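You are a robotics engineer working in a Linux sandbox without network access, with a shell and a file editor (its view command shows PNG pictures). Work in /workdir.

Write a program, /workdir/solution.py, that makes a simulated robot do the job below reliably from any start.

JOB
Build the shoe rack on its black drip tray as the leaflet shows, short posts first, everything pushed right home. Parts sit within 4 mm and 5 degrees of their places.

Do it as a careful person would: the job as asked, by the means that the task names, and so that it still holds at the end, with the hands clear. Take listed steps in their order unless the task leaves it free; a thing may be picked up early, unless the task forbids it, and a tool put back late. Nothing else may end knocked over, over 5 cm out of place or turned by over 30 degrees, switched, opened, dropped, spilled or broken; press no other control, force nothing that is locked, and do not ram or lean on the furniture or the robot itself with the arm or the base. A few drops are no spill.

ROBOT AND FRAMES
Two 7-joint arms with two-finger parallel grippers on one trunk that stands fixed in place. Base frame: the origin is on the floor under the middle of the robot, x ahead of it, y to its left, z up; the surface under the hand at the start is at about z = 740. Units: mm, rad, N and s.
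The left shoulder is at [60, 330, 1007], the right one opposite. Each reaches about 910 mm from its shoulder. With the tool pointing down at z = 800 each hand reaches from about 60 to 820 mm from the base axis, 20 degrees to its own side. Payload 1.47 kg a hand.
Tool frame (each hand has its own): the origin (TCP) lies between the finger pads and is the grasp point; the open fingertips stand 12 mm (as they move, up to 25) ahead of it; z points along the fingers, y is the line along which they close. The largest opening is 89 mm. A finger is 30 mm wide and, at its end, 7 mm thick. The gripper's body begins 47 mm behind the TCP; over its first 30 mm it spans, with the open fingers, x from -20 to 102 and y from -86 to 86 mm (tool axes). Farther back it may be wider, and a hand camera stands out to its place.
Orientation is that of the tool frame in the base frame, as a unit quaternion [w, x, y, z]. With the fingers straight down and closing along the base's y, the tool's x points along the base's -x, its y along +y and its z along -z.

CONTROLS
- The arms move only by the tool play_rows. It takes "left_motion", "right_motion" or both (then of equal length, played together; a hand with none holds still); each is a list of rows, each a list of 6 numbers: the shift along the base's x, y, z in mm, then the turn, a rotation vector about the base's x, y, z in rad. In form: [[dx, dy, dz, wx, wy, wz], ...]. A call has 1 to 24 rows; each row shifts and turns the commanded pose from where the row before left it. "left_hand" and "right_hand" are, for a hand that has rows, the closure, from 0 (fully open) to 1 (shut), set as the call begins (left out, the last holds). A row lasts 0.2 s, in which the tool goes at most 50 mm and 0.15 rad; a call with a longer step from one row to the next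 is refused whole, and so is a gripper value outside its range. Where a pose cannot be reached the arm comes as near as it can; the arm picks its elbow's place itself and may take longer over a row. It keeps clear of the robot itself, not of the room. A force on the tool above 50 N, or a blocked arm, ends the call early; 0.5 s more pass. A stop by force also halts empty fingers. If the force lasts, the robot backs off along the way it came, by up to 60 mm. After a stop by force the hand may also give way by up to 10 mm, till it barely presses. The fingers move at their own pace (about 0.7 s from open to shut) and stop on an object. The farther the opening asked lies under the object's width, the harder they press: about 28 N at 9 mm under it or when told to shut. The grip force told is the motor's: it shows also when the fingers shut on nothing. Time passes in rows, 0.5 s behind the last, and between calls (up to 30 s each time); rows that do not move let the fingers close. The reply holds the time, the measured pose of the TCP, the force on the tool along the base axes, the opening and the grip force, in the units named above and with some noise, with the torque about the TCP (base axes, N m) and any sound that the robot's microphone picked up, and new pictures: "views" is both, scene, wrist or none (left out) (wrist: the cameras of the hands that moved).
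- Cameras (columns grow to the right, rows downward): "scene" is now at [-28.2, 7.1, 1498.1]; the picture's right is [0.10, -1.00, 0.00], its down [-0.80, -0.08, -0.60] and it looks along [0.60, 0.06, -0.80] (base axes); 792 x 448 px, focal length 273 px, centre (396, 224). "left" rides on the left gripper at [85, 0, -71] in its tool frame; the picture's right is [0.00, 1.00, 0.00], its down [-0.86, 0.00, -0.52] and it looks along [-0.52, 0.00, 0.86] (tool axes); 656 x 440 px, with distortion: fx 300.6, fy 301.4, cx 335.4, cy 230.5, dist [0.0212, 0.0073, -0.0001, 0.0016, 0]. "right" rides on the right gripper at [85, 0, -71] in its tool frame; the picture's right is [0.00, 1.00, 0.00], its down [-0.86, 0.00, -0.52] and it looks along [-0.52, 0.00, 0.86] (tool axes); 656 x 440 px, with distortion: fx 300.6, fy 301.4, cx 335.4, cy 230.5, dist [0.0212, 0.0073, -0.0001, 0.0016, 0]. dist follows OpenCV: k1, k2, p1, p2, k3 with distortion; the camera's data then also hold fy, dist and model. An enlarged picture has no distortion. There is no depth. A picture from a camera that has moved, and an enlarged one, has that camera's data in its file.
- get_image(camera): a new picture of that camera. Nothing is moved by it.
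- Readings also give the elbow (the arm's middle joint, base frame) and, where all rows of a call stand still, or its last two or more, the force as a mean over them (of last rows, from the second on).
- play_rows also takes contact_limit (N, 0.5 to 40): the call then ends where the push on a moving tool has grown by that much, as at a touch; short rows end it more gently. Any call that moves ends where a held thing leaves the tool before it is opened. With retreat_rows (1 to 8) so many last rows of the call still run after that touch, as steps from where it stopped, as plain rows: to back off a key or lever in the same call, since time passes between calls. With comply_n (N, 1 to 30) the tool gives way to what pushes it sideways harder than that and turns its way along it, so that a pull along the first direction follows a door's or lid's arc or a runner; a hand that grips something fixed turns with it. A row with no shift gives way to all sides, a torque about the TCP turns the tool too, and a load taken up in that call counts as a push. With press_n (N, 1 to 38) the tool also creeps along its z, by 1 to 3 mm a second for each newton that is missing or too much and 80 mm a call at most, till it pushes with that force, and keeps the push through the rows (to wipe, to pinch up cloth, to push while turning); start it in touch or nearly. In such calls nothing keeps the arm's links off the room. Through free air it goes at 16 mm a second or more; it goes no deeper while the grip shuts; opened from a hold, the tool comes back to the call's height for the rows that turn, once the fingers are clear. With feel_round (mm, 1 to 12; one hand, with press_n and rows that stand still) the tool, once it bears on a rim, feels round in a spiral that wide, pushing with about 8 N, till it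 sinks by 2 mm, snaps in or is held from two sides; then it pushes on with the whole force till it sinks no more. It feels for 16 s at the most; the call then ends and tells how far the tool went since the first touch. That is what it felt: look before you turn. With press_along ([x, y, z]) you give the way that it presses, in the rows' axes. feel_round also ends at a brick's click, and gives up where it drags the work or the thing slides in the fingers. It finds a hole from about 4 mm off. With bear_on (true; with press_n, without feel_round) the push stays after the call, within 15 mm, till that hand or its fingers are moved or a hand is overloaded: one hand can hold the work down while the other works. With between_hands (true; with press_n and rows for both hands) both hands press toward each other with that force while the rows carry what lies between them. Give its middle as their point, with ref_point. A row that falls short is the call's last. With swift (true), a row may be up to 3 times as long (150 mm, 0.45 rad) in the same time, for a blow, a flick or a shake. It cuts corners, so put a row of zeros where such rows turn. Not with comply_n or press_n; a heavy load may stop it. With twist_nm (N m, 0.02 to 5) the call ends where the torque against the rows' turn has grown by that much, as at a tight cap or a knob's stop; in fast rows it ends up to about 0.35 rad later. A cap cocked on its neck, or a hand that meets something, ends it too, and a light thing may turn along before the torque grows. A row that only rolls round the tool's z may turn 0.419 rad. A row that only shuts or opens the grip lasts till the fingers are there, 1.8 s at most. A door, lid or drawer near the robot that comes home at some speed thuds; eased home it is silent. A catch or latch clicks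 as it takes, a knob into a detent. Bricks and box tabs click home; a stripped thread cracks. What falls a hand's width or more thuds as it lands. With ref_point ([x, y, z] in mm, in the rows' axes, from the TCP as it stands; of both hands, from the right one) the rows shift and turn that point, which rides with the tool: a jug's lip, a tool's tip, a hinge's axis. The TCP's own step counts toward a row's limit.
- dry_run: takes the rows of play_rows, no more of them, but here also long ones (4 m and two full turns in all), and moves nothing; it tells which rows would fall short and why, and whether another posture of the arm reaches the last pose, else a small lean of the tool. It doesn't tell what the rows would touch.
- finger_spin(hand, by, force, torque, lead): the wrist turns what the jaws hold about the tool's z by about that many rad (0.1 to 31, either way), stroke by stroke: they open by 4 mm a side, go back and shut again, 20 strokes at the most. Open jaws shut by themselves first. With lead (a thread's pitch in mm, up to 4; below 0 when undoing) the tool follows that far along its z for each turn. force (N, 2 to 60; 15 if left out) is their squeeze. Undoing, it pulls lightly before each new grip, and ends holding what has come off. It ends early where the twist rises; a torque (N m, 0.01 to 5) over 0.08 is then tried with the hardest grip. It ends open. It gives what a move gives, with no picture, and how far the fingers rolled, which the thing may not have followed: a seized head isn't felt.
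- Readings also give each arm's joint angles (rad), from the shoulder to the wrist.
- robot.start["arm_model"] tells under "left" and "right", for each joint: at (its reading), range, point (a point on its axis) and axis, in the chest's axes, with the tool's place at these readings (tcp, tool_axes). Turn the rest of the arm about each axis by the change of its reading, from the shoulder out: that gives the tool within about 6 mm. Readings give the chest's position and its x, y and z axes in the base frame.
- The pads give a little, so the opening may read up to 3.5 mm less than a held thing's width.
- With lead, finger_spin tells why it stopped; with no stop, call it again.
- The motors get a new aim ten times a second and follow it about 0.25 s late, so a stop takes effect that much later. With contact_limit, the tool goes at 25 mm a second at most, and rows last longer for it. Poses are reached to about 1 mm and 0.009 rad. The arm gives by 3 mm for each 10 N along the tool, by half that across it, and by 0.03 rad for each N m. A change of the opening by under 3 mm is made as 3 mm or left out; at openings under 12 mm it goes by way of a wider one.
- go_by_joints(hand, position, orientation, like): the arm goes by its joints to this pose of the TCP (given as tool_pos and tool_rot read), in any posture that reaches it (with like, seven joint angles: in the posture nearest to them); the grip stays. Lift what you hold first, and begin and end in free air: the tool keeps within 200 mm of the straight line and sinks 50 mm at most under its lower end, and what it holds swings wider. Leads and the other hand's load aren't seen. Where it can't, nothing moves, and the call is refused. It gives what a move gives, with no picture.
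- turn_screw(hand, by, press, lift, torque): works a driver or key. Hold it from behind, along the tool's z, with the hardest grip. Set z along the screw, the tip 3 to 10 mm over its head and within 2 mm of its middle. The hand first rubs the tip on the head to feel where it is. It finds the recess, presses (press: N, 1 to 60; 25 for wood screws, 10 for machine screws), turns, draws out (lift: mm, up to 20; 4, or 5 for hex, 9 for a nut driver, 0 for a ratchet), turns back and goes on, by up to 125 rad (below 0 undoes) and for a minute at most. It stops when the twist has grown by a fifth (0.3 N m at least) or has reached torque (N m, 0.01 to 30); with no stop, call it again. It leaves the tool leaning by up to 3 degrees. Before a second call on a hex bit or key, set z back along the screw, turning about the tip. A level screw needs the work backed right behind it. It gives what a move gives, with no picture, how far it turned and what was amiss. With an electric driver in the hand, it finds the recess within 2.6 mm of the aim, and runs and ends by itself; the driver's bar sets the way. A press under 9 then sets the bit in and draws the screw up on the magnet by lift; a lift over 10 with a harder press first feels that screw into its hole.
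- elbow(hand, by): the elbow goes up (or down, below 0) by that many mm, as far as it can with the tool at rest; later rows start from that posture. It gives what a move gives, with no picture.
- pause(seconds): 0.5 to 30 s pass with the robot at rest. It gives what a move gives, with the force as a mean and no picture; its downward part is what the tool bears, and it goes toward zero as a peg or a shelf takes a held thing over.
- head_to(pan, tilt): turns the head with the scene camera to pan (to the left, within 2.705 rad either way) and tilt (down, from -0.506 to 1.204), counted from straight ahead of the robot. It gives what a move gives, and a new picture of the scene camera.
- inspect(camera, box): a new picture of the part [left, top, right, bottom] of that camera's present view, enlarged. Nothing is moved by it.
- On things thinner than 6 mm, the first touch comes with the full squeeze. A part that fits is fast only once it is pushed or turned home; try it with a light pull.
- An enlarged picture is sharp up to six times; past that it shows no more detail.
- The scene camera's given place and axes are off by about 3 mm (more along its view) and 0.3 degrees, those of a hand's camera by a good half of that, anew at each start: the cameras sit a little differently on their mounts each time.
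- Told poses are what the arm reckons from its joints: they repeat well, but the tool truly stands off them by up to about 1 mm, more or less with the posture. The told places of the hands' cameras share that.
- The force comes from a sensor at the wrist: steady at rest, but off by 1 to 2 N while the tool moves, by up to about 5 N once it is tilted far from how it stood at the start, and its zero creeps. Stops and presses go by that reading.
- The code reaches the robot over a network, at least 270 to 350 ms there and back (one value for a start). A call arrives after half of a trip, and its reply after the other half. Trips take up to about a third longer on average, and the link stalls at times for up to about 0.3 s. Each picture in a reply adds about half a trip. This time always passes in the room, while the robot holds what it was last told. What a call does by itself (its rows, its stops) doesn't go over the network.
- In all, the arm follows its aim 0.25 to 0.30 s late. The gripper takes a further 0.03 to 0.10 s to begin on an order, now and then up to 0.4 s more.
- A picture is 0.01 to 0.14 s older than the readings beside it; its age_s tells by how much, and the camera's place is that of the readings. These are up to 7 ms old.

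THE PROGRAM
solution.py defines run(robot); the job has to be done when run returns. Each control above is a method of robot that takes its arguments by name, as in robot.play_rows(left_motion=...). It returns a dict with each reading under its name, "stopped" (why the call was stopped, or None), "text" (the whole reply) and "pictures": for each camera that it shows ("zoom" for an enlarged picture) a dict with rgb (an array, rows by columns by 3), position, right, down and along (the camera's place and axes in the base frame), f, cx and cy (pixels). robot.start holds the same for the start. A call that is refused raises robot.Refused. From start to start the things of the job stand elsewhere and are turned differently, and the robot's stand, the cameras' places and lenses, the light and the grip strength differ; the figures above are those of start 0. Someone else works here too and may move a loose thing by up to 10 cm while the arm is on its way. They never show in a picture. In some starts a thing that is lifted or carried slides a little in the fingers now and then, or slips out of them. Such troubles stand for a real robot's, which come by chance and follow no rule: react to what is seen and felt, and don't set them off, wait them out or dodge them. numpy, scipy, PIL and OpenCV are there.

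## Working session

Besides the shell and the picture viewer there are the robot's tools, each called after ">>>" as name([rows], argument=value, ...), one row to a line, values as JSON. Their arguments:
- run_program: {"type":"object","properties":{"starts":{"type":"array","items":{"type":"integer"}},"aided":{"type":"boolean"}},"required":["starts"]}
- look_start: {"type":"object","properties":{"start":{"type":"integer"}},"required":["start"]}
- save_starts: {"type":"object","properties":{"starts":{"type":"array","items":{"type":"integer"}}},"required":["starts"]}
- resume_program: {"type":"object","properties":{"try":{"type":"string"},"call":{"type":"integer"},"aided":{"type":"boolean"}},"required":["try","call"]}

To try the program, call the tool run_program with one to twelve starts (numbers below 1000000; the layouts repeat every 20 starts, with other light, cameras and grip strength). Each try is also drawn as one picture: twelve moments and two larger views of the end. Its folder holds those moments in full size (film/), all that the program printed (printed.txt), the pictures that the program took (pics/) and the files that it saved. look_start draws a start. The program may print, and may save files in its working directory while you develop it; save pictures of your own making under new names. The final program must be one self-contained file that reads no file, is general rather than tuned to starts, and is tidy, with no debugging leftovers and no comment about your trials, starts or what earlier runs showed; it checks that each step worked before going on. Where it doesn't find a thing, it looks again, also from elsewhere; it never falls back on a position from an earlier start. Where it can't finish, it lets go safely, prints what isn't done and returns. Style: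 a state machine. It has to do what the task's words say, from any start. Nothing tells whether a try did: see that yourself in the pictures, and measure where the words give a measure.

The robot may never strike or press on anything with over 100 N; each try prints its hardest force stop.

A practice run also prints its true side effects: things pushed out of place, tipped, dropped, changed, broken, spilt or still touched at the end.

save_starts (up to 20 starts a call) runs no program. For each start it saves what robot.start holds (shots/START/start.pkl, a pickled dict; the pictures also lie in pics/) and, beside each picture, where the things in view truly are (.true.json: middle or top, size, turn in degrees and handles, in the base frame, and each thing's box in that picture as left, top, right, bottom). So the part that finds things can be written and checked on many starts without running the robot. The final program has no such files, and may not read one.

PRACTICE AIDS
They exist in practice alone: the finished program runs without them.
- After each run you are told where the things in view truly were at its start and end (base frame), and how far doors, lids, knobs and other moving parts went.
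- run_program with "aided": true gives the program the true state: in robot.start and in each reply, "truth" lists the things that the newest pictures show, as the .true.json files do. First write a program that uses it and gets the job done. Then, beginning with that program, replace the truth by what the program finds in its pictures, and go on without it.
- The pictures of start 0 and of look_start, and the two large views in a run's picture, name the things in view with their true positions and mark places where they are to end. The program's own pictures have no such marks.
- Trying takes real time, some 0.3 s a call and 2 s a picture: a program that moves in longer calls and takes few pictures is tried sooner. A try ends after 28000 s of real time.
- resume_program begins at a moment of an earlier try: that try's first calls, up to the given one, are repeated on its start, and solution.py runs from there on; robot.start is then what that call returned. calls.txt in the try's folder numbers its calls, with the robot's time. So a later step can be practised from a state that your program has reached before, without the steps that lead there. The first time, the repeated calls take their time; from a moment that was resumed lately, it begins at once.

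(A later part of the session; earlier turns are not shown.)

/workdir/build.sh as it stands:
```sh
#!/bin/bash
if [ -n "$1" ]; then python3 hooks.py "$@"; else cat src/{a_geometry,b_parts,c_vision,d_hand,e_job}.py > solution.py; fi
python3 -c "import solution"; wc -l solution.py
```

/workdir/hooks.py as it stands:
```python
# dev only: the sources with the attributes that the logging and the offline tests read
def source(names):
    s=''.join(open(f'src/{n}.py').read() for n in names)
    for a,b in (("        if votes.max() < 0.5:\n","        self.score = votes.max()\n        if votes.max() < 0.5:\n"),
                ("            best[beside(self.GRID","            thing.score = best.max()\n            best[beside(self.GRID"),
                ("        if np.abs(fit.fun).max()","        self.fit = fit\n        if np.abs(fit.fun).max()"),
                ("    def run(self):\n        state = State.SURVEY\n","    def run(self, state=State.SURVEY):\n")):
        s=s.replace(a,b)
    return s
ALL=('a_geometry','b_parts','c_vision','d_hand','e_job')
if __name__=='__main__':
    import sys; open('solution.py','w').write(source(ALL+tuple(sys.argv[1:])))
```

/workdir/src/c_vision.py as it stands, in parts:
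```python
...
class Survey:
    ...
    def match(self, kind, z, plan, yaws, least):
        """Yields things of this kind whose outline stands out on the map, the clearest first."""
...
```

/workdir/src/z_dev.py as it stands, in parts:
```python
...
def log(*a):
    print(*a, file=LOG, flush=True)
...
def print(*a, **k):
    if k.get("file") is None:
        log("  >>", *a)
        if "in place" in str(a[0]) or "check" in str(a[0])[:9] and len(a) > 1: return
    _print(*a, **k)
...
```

>>> resume_program(try="022_start450", call=213, aided=true)

```text
start 450: the program ran to its end; ended at 2141 s after 900 calls; force stops 0; side effects: none; picture: runs/026_start450/film.png
truly, at the start (base frame, mm): rack drip tray middle [675.0, 4.0, 754.0], turned -89.0 degrees; short post middle [443.0, 54.0, 775.0], turned -85.0 degrees; short post middle [447.0, 10.0, 775.0], turned -85.0 degrees; short post middle [451.0, -34.0, 775.0], turned -85.0 degrees; short post middle [455.0, -79.0, 775.0], turned -85.0 degrees; side rail middle [610.0, 227.0, 762.0], turned -92.0 degrees; side rail middle [637.0, 293.0, 762.0], turned -89.0 degrees; shelf tube middle [504.0, -268.0, 760.0], turned 14.0 degrees; shelf tube middle [515.0, -309.0, 760.0], turned 14.0 degrees; shelf tube middle [526.0, -351.0, 760.0], turned 14.0 degrees; long post middle [428.0, 232.0, 815.0], turned -85.0 degrees; long post middle [432.0, 187.0, 815.0], turned -85.0 degrees; long post middle [436.0, 143.0, 815.0], turned -85.0 degrees; long post middle [440.0, 99.0, 815.0], turned -85.0 degrees; side rail middle [735.0, 382.0, 762.0], turned -95.0 degrees; side rail middle [519.0, 481.0, 762.0], turned -88.0 degrees
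truly, at the end (base frame, mm): rack drip tray middle [676.0, 5.0, 754.0], turned -89.0 degrees; short post middle [581.0, -157.0, 779.0], turned -113.0 degrees; short post middle [575.0, 163.0, 779.0], turned -84.0 degrees; side rail middle [673.0, 161.0, 816.0], turned -89.0 degrees; side rail middle [680.0, -150.0, 816.0], turned 91.0 degrees; shelf tube middle [737.0, 7.0, 820.0], turned 91.0 degrees; shelf tube middle [676.0, 6.0, 820.0], turned 91.0 degrees; shelf tube middle [617.0, 5.0, 820.0], turned 91.0 degrees; long post middle [771.0, 167.0, 893.0], turned -40.0 degrees; long post middle [575.0, 164.0, 893.0], turned -84.0 degrees; long post middle [582.0, -156.0, 893.0], turned -129.0 degrees; long post middle [778.0, -152.0, 893.0], turned -129.0 degrees; side rail middle [680.0, -149.0, 970.0], turned 91.0 degrees; side rail middle [673.0, 161.0, 970.0], turned -89.0 degrees; shelf tube middle [676.0, 6.0, 974.0], turned 91.0 degrees; shelf tube middle [616.0, 5.0, 974.0], turned 91.0 degrees
fetch: nothing is to be seen where expected at [377. 420. 784.]
fetch: nothing is to be seen where expected at [571. 460. 784.]
seat: the side rail does not go into its seat
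fetch: nothing is to be seen where expected at [ 681. -226.  760.]
The rack is built.
clock 2141.1 calls 1112
```

```bash
cd /workdir; cat tmp/kall.txt | cut -c1-200 | tail -22; python3 fin.py runs/026_start450 | cut -c1-250; grep -n -B22 -A6 "does not go into" runs/026_start450/log.txt | cut -c1-200 | head -60; grep -n "walls\|take_over\|taken" runs/026_start450/log.txt | cut -c1-200
```

```text
0 wall 82(1) lim 0.21( r 2 16) j6 0.70 fore 68 reset 0.3 el 7 dq 0.24 rows 2390 ( l 2 [ grasp lower ] 7 [337 253 1003 292 583 1085]) leaf 39( l 5 look ) pulls [] []
1 wall 69(1) lim 0.20( r 1 6) j6 0.19 fore 88 reset 0.6 el 26 dq 0.31 rows 2390 ( r 17 [ look fake_sight ] 7 [325 -248 1044 209 -435 1306]) leaf 37( r 0 fake_sight ) pulls [ r0:40/0 ] []
2 wall 111(1) lim 0.20( r 7 15) j6 0.03 fore 68 reset 0.3 el 16 dq 0.34 rows 2534 ( l 0 [ grasp lower ] 4 [324 233 1008 310 576 1007]) leaf 35( l 4 look ) pulls [ l4:40/34 ] []
3 wall 69(1) lim 0.19( l 1 13) j6 0.36 fore 93 reset 0.6 el 26 dq 0.31 rows 2374 ( l 3 [ set_down lower ] 7 [385 283 1030 279 604 1084]) leaf 79( l 4 look ) pulls [] []
4 wall 76(1) lim 0.23( r 2 15) j6 0.48 fore 92 reset 0.4 el 13 dq 0.27 rows 2450 ( l 3 [ set_down lower ] 6 [509 361 1024 290 624 1000]) leaf 123( l 14 rise ) pulls [] []
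5 wall 97(1) lim 0.30( l 2 10) j6 0.65 fore 74 reset 0.1 el 2 dq 0.29 rows 2489 ( l 1 [ grasp lower ] 7 [434 256 1004 325 571 1080]) leaf 52( r 8 look ) pulls [] []
6 wall 126(1) lim 0.23( r 2 16) j6 0.61 fore 67 reset 0.3 el 11 dq 0.23 rows 2401 ( l 0 [ fake_sight travel ] 3 [509 250 983 358 555 1017]) leaf 70( l 5 rise ) pulls [] []
7 wall 160(2) lim 0.24( l 2 9) j6 0.54 fore 76 reset 0.2 el 2 dq 0.25 rows 2327 ( l 1 [ grasp lower ] 7 [388 233 1003 327 561 1080]) leaf 40( l 5 look ) pulls [] []
8 wall 75(1) lim 0.27( l 2 4) j6 0.57 fore 91 reset 0.3 el 8 dq 0.23 rows 2413 ( l 1 [ grasp lower ] 7 [347 230 1028 295 534 1176]) leaf 33( l 1 set_down ) pulls [] []
9 wall 109(1) lim 0.21( r 2 6) j6 0.69 fore 113 reset 0.3 el 2 dq 0.27 rows 2236 ( r 15 [ step_over lower ] 6 [572 -66 1155 408 -364 1117]) leaf 68( l 5 look ) pulls [] []
10 wall 69(1) lim 0.31( r 2 17) j6 0.41 fore 102 reset 0.5 el 15 dq 0.31 rows 2540 ( l 5 [ locate fake_sight ] 1 [617 28 1044 407 298 1040]) leaf 40( l 14 rise ) pulls [ l4:80/43 ] []
11 wall 74(1) lim 0.36( l 2 3) j6 0.40 fore 89 reset 0.3 el 16 dq 0.28 rows 2386 ( l 1 [ grasp lower ] 7 [375 171 1029 345 480 1173]) leaf 36( l 4 look ) pulls [] []
12 wall 69(1) lim 0.34( r 2 8) j6 -0.00 fore 73 reset 0.3 el 14 dq 0.31 rows 2566 ( l 1 [ grasp lower ] 7 [422 169 1006 371 485 1129]) leaf 73( r 4 look ) pulls [] []
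13 wall 72(1) lim 0.22( r 2 16) j6 0.13 fore 90 reset 0.4 el 19 dq 0.35 rows 2234 ( l 1 [ grasp lower ] 7 [328 177 1029 309 455 1228]) leaf 53( l 4 look ) pulls [ l4:40/24 ] []
14 wall 69(1) lim 0.33( r 2 7) j6 -0.09 fore 109 reset 0.4 el 21 dq 0.31 rows 2396 ( l 1 [ grasp lower ] 7 [280 72 1036 267 291 1299]) leaf 65( r 16 rise ) pulls [] []
15 wall 79(1) lim 0.22( r 2 6) j6 0.36 fore 90 reset 0.2 el 8 dq 0.29 rows 2385 ( l 3 [ set_down lower ] 6 [413 368 1030 227 650 975]) leaf 71( l 4 look ) pulls [] []
16 wall 120(1) lim 0.23( l 2 11) j6 0.65 fore 90 reset 0.4 el 8 dq 0.25 rows 2436 ( l 1 [ grasp lower ] 7 [319 146 1030 309 407 1251]) leaf 49( l 5 look ) pulls [] []
17 wall 69(1) lim 0.18( r 7 7) j6 0.12 fore 88 reset 0.7 el 33 dq 0.26 rows 2510 ( l 1 [ grasp lower ] 7 [275 160 1028 298 423 1246]) leaf 38( l 0 fake_sight ) pulls [ l4:130/160 ] []
18 wall 119(1) lim 0.26( l 2 10) j6 0.65 fore 88 reset 0.1 el 3 dq 0.23 rows 2298 ( l 2 [ grasp lower ] 7 [341 213 1014 306 499 1199]) leaf 61( l 5 look ) pulls [] []
19 wall 69(1) lim 0.26( r 1 8) j6 0.43 fore 105 reset 0.5 el 24 dq 0.29 rows 2423 ( l 3 [ set_down lower ] 7 [403 268 1031 308 590 962]) leaf 41( l 4 look ) pulls [] []
runs/026_start450 frsp:0,0,0/0 flsp:0,0,0/0 nrsp:0,0,0/0 nlsp:0,0,0/0 lrr:1,0,0/0 llr:0,1,0/0 lft:1,1,0/ lmt:0,1,0/ lnt:1,1,0/ frlp:1,1,0/0 fllp:0,0,0/0 nrlp:1,1,0/0 nllp:0,1,0/0 urr:1,1,0/1 ulr:0,1,0/0
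129-    #449 not found [456.9, -79.4, 890.0] score 0.37
130-  posts [('long post', [429.2, 233.1]), ('long post', [433.0, 188.7]), ('long post', [436.7, 144.3]), ('long post', [440.5, 99.9]), ('short post', [445.5, 55.3]), ('short post', [456.7, -77.9])]
131-[848s #449] plan
132-  move None left Hold(flip=180, tilt=12, offset=0, sag=0) [738.0, 386.0, 762.0] 174 Spin(turn=0, roll=0) -> [580.0, 500.0, 762.0] Spin(turn=0, roll=0) 2.0
133-[848s #449] fetch
134-    #452 elbow 18: [-3.9, 572.8, 1166.0] -> [-20.8, 552.0, 1187.1] moved [0.1, 0.1, -0.2, -0.0, -0.0, -0.1] 1.5s
135-    #454 sight [833.6, 379.3, 784.0] off [-1.8, 3.5] slant [0.04, -0.03] h 138 score 0.79 tilt 30 pic 79
136-    #456 sight [638.2, 395.5, 784.0] off [-2.4, -0.7] slant [0.05, 0.0] h 135 score 0.80 tilt 30 pic 80
137-    #460 play_rows {'contact_limit': 6} -> z 777.6 xy [733.6, 378.3] F [0.4, -0.2, 0.6] T [0.01, 0.08, 0.02] gap 32.7 stop=None rows 6
138-  part was [735.9, 387.4, 762.0] 175.3 gap 26.4
139-[877s #462] aim
140-  tray [676.0, 6.0, 740.0] 0.0 goal [580.0, 500.0, 762.0]
141-[877s #462] seat
142-  set_down at [576.9, 508.6, 777.3, 210.0, 12.0, 0.0] shift [0.0, 0.0] yaw 0.0 pinch 0.0
143-    #464 elbow 41: [279.0, 503.2, 1109.9] -> [278.0, 478.9, 1144.0] moved [0.0, 0.3, 0.1, -0.0, 0.0, 0.0] 1.6s
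144-    #467 play_rows {'contact_limit': 2.5} -> z 796.4 xy [577.4, 508.5] F [0.4, -0.5, 1.3] T [0.09, -0.01, 0.0] gap 26.1 stop=stopped in row 6 (left hand): the force on the tool changed by as much 
145-    #468 play_rows {'press_n': 8} -> z 796.3 xy [577.8, 508.8] F [0.7, -0.3, 7.6] T [0.03, 0.09, -0.07] gap 26.1 stop=None rows 12
146-    #469 play_rows {'press_n': 8} -> z 796.2 xy [577.9, 508.3] F [-0.1, -0.5, 7.4] T [0.06, 0.06, 0.0] gap 26.1 stop=None rows 12
147-    #470 play_rows {'press_n': 8} -> z 795.6 xy [578.4, 508.4] F [2.4, -0.6, 6.9] T [0.01, 0.08, 0.0] gap 26.1 stop=None rows 12
148-    #471 TEXT the left tool went since the first touch: [1.6, -0.2, -1.8] [-1.206, 1.182, 1.293, 1.574, -1.021, 1.464, -2.367]
149-    #471 play_rows {'press_n': 8, 'feel_round': 4} -> z 794.0 xy [580.3, 508.2] F [-0.9, 0.0, 9.1] T [0.14, 0.0, -0.07] gap 26.1 stop=None rows 3
150-  height 16.7 pose off [3.4, -0.4, 16.7, 1.0, 0.1, -0.3]
151:  TROUBLE the side rail does not go into its seat
152:  >> seat: the side rail does not go into its seat
153-[917s #471] put_back
154-  set_down at [733.5, 378.6, 777.3, 355.3, 12.0, 0.0] shift [155.9, -112.6] yaw 145.3 pinch 0.0
155-    #475 play_rows {'contact_limit': 2.5} -> z 794.0 xy [733.3, 377.4] F [0.2, -0.3, 1.3] T [0.02, -0.08, 0.03] gap 26.1 stop=stopped in row 6 (left hand): the force on the tool changed by as much
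156-    #476 play_rows {'press_n': 8} -> z 793.9 xy [735.0, 378.0] F [-2.3, -0.3, 8.7] T [0.01, 0.11, 0.0] gap 26.1 stop=None rows 12
157-    #477 play_rows {'press_n': 8} -> z 793.9 xy [735.7, 378.0] F [0.4, -0.3, 7.9] T [0.0, 0.24, -0.06] gap 26.1 stop=None rows 12
158-    #478 play_rows {'press_n': 8} -> z 793.8 xy [735.7, 377.3] F [1.9, -1.0, 7.2] T [-0.05, 0.12, 0.03] gap 26.1 stop=None rows 12
65:    #328 take_over right [461.1, 13.1, 1200.6, 124.9, 89.6, -0.0] ('side rail', [-1.0, 1.0, 0.0], 162.0, {'tilt': 90}) [0.0, 0.2, 0.2]
66:    #330 taken gap 44.1 ('side rail', [-1.0, 1.0, 0.0], 152.0, {'tilt': 90}) [-0.4, -0.2, 1.3] [-0.06, -0.13, -0.03]
67:    #333 walls 0.09
68:    #335 walls 1.09
70:    #338 take_over left [398.4, 103.6, 1214.0, -54.8, 24.9, 0.2] ('side rail', [-1.0, 1.0, 0.0], -145.0, {'tilt': 1}) [-0.5, -0.1, 1.3]
71:    #340 taken gap 26.4 ('side rail', [4.0, 3.0, -1.0], -146.0, {'tilt': 1}) [-2.6, -0.7, 1.0] [0.03, 0.04, -0.16]
```

View /workdir/runs/026_start450/film.png

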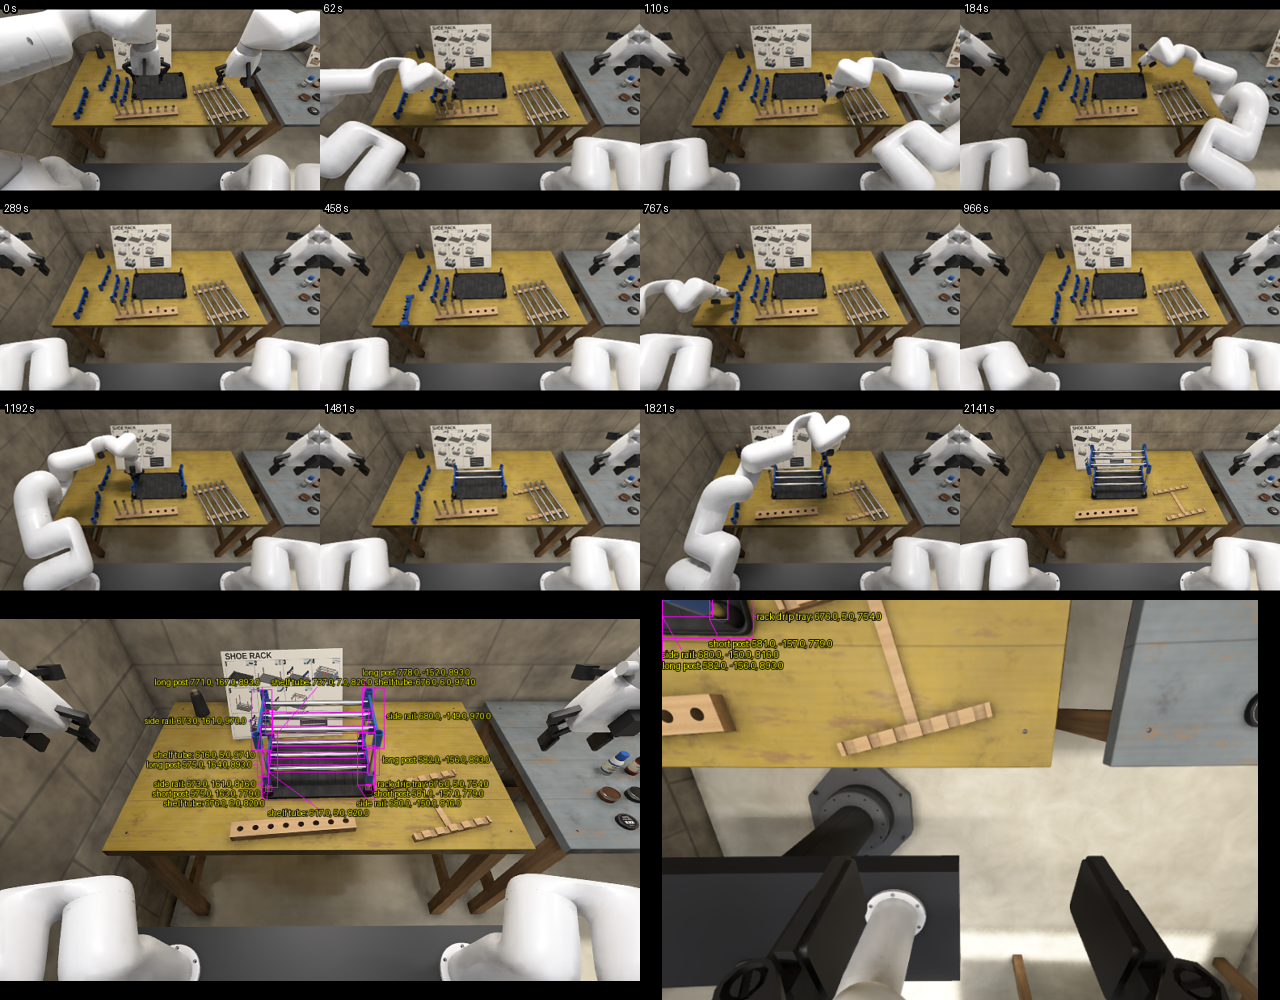

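```bash
cd /workdir && grep -n -B8 -A14 "TROUBLE nothing is to be seen where expected at \[ 681" runs/026_start450/log.txt | cut -c1-190; grep -n "shelf tube \[" runs/026_start450/log.txt | head -14 | cut -c1-100
```

```text
254-[1208s #615] plan
255-  move lower far tube right Hold(flip=0, tilt=25, offset=0, sag=0) [530.0, -262.0, 760.0] 14 Spin(turn=0, roll=-12) -> [736.8, 7.5, 820.0] Spin(turn=0, roll=-24) 1.8
256-[1208s #615] fetch
257-    #618 elbow -37: [-5.1, 571.1, 1169.1] -> [34.9, -602.1, 1125.8] moved [0.1, -959.6, 0.1, 0.1, 0.6, -0.2] 1.6s
258-    #620 not found [379.3, -298.2, 760.0] score 0.41
259-    #622 sight [397.9, -314.9, 760.0] off [18.6, -16.7] slant [-0.21, 0.21] h 135 score 0.57 tilt 30 pic 118
260-    #625 not found [680.7, -225.8, 760.0] score 0.08
261-    #627 not found [680.7, -225.8, 760.0] score 0.09
262:  TROUBLE nothing is to be seen where expected at [ 681. -226.  760.]
263-  >> fetch: nothing is to be seen where expected at [ 681. -226.  760.]
264-[1233s #627] survey
265-  tray [676.8, 6.2, 740.0] 1.2669948020144632 holder [444.0, 78.0, 740.0] -86.0 edge 629.0
266-   side rail [484.0, 388.0, 762.0] 189.0 0.83
267-   side rail [738.0, 388.0, 762.0] 177.0 0.79
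268-   shelf tube [546.0, -436.0, 760.0] 13.5 0.66
269-   shelf tube [560.0, -476.0, 760.0] 13.5 0.65
270-   shelf tube [532.0, -306.0, 760.0] 13.5 0.59
271-   shelf tube [514.0, -266.0, 760.0] 15.0 0.58
272-   shelf tube [540.0, -392.0, 760.0] 13.5 0.55
273-   shelf tube [534.0, -350.0, 760.0] 13.5 0.52
274-   leaflet [852.0, 118.0, 740.0] 4.0 0.45
275-[1272s #651] calibrate
276-[1272s #651] count_posts
7:   shelf tube [548.0, -436.0, 760.0] 13.5 0.67
8:   shelf tube [558.0, -478.0, 760.0] 13.5 0.66
9:   shelf tube [516.0, -266.0, 760.0] 15.0 0.6
10:   shelf tube [532.0, -306.0, 760.0] 13.5 0.6
11:   shelf tube [538.0, -394.0, 760.0] 13.5 0.56
12:   shelf tube [534.0, -350.0, 760.0] 13.5 0.54
40:   shelf tube [548.0, -436.0, 760.0] 13.5 0.66
41:   shelf tube [558.0, -478.0, 760.0] 13.5 0.65
42:   shelf tube [532.0, -306.0, 760.0] 13.5 0.59
43:   shelf tube [532.0, -262.0, 760.0] 13.5 0.58
44:   shelf tube [538.0, -394.0, 760.0] 13.5 0.56
45:   shelf tube [534.0, -350.0, 760.0] 13.5 0.52
82:   shelf tube [548.0, -436.0, 760.0] 13.5 0.67
83:   shelf tube [560.0, -476.0, 760.0] 13.5 0.64
```

```bash
cd /workdir && grep -c "TROUBLE" runs/019_*/log.txt runs/020_*/log.txt runs/022_*/log.txt | grep -v ":0" | sed 's/runs\///; s/\/log.txt//' | tr '\n' ' '; echo; grep -h "TROUBLE.*760\.\]" runs/019_*/log.txt runs/020_*/log.txt runs/022_*/log.txt runs/023_*/log.txt | cut -c1-100; python3 - <<'EOF'
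import glob,re,numpy as np
O=[]
for f in sorted(glob.glob('runs/0[12][0-9]_*/log.txt')):
    if int(f[5:8])<19 or int(f[5:8]) in (21,24,25): continue
    for l in open(f):
        m=re.match(r'    #\d+ sight \[.*, 760.0\] off (\[.*?\]) .*score ([\d.]+)',l)
        if m: O.append((f[5:17],np.hypot(*eval(m.group(1))),float(m.group(2))))
d=np.array([o[1] for o in O]); s=np.array([o[2] for o in O])
print(len(O),np.percentile(d,[50,90,97,100]).round(1),np.percentile(s,[0,1,5,50]).round(2))
print([(o[0],round(o[1]),o[2]) for o in O if o[1]>14 or o[2]<0.68])
EOF
```

```text
019_start201:1 019_start203:14 019_start204:2 019_start205:1 019_start207:2 019_start210:1 019_start218:1 019_start219:1 020_start331:14 020_start332:1 020_start334:1 020_start335:1 020_start339:1 022_start442:1 022_start450:14 022_start454:1 022_start457:14 022_start458:1 
  TROUBLE nothing is to be seen where expected at [ 683. -226.  760.]
415 [ 2.4  5.1  8.3 25. ] [0.57 0.78 0.79 0.81]
[('019_start210', 15, 0.74), ('022_start450', 24, 0.59), ('026_start450', 25, 0.57), ('026_start450', 17, 0.79), ('026_start450', 18, 0.81)]
```

```bash
cd /workdir && ./build.sh z_dev && cp -r src old/src_027
```

```text
1627 solution.py
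```

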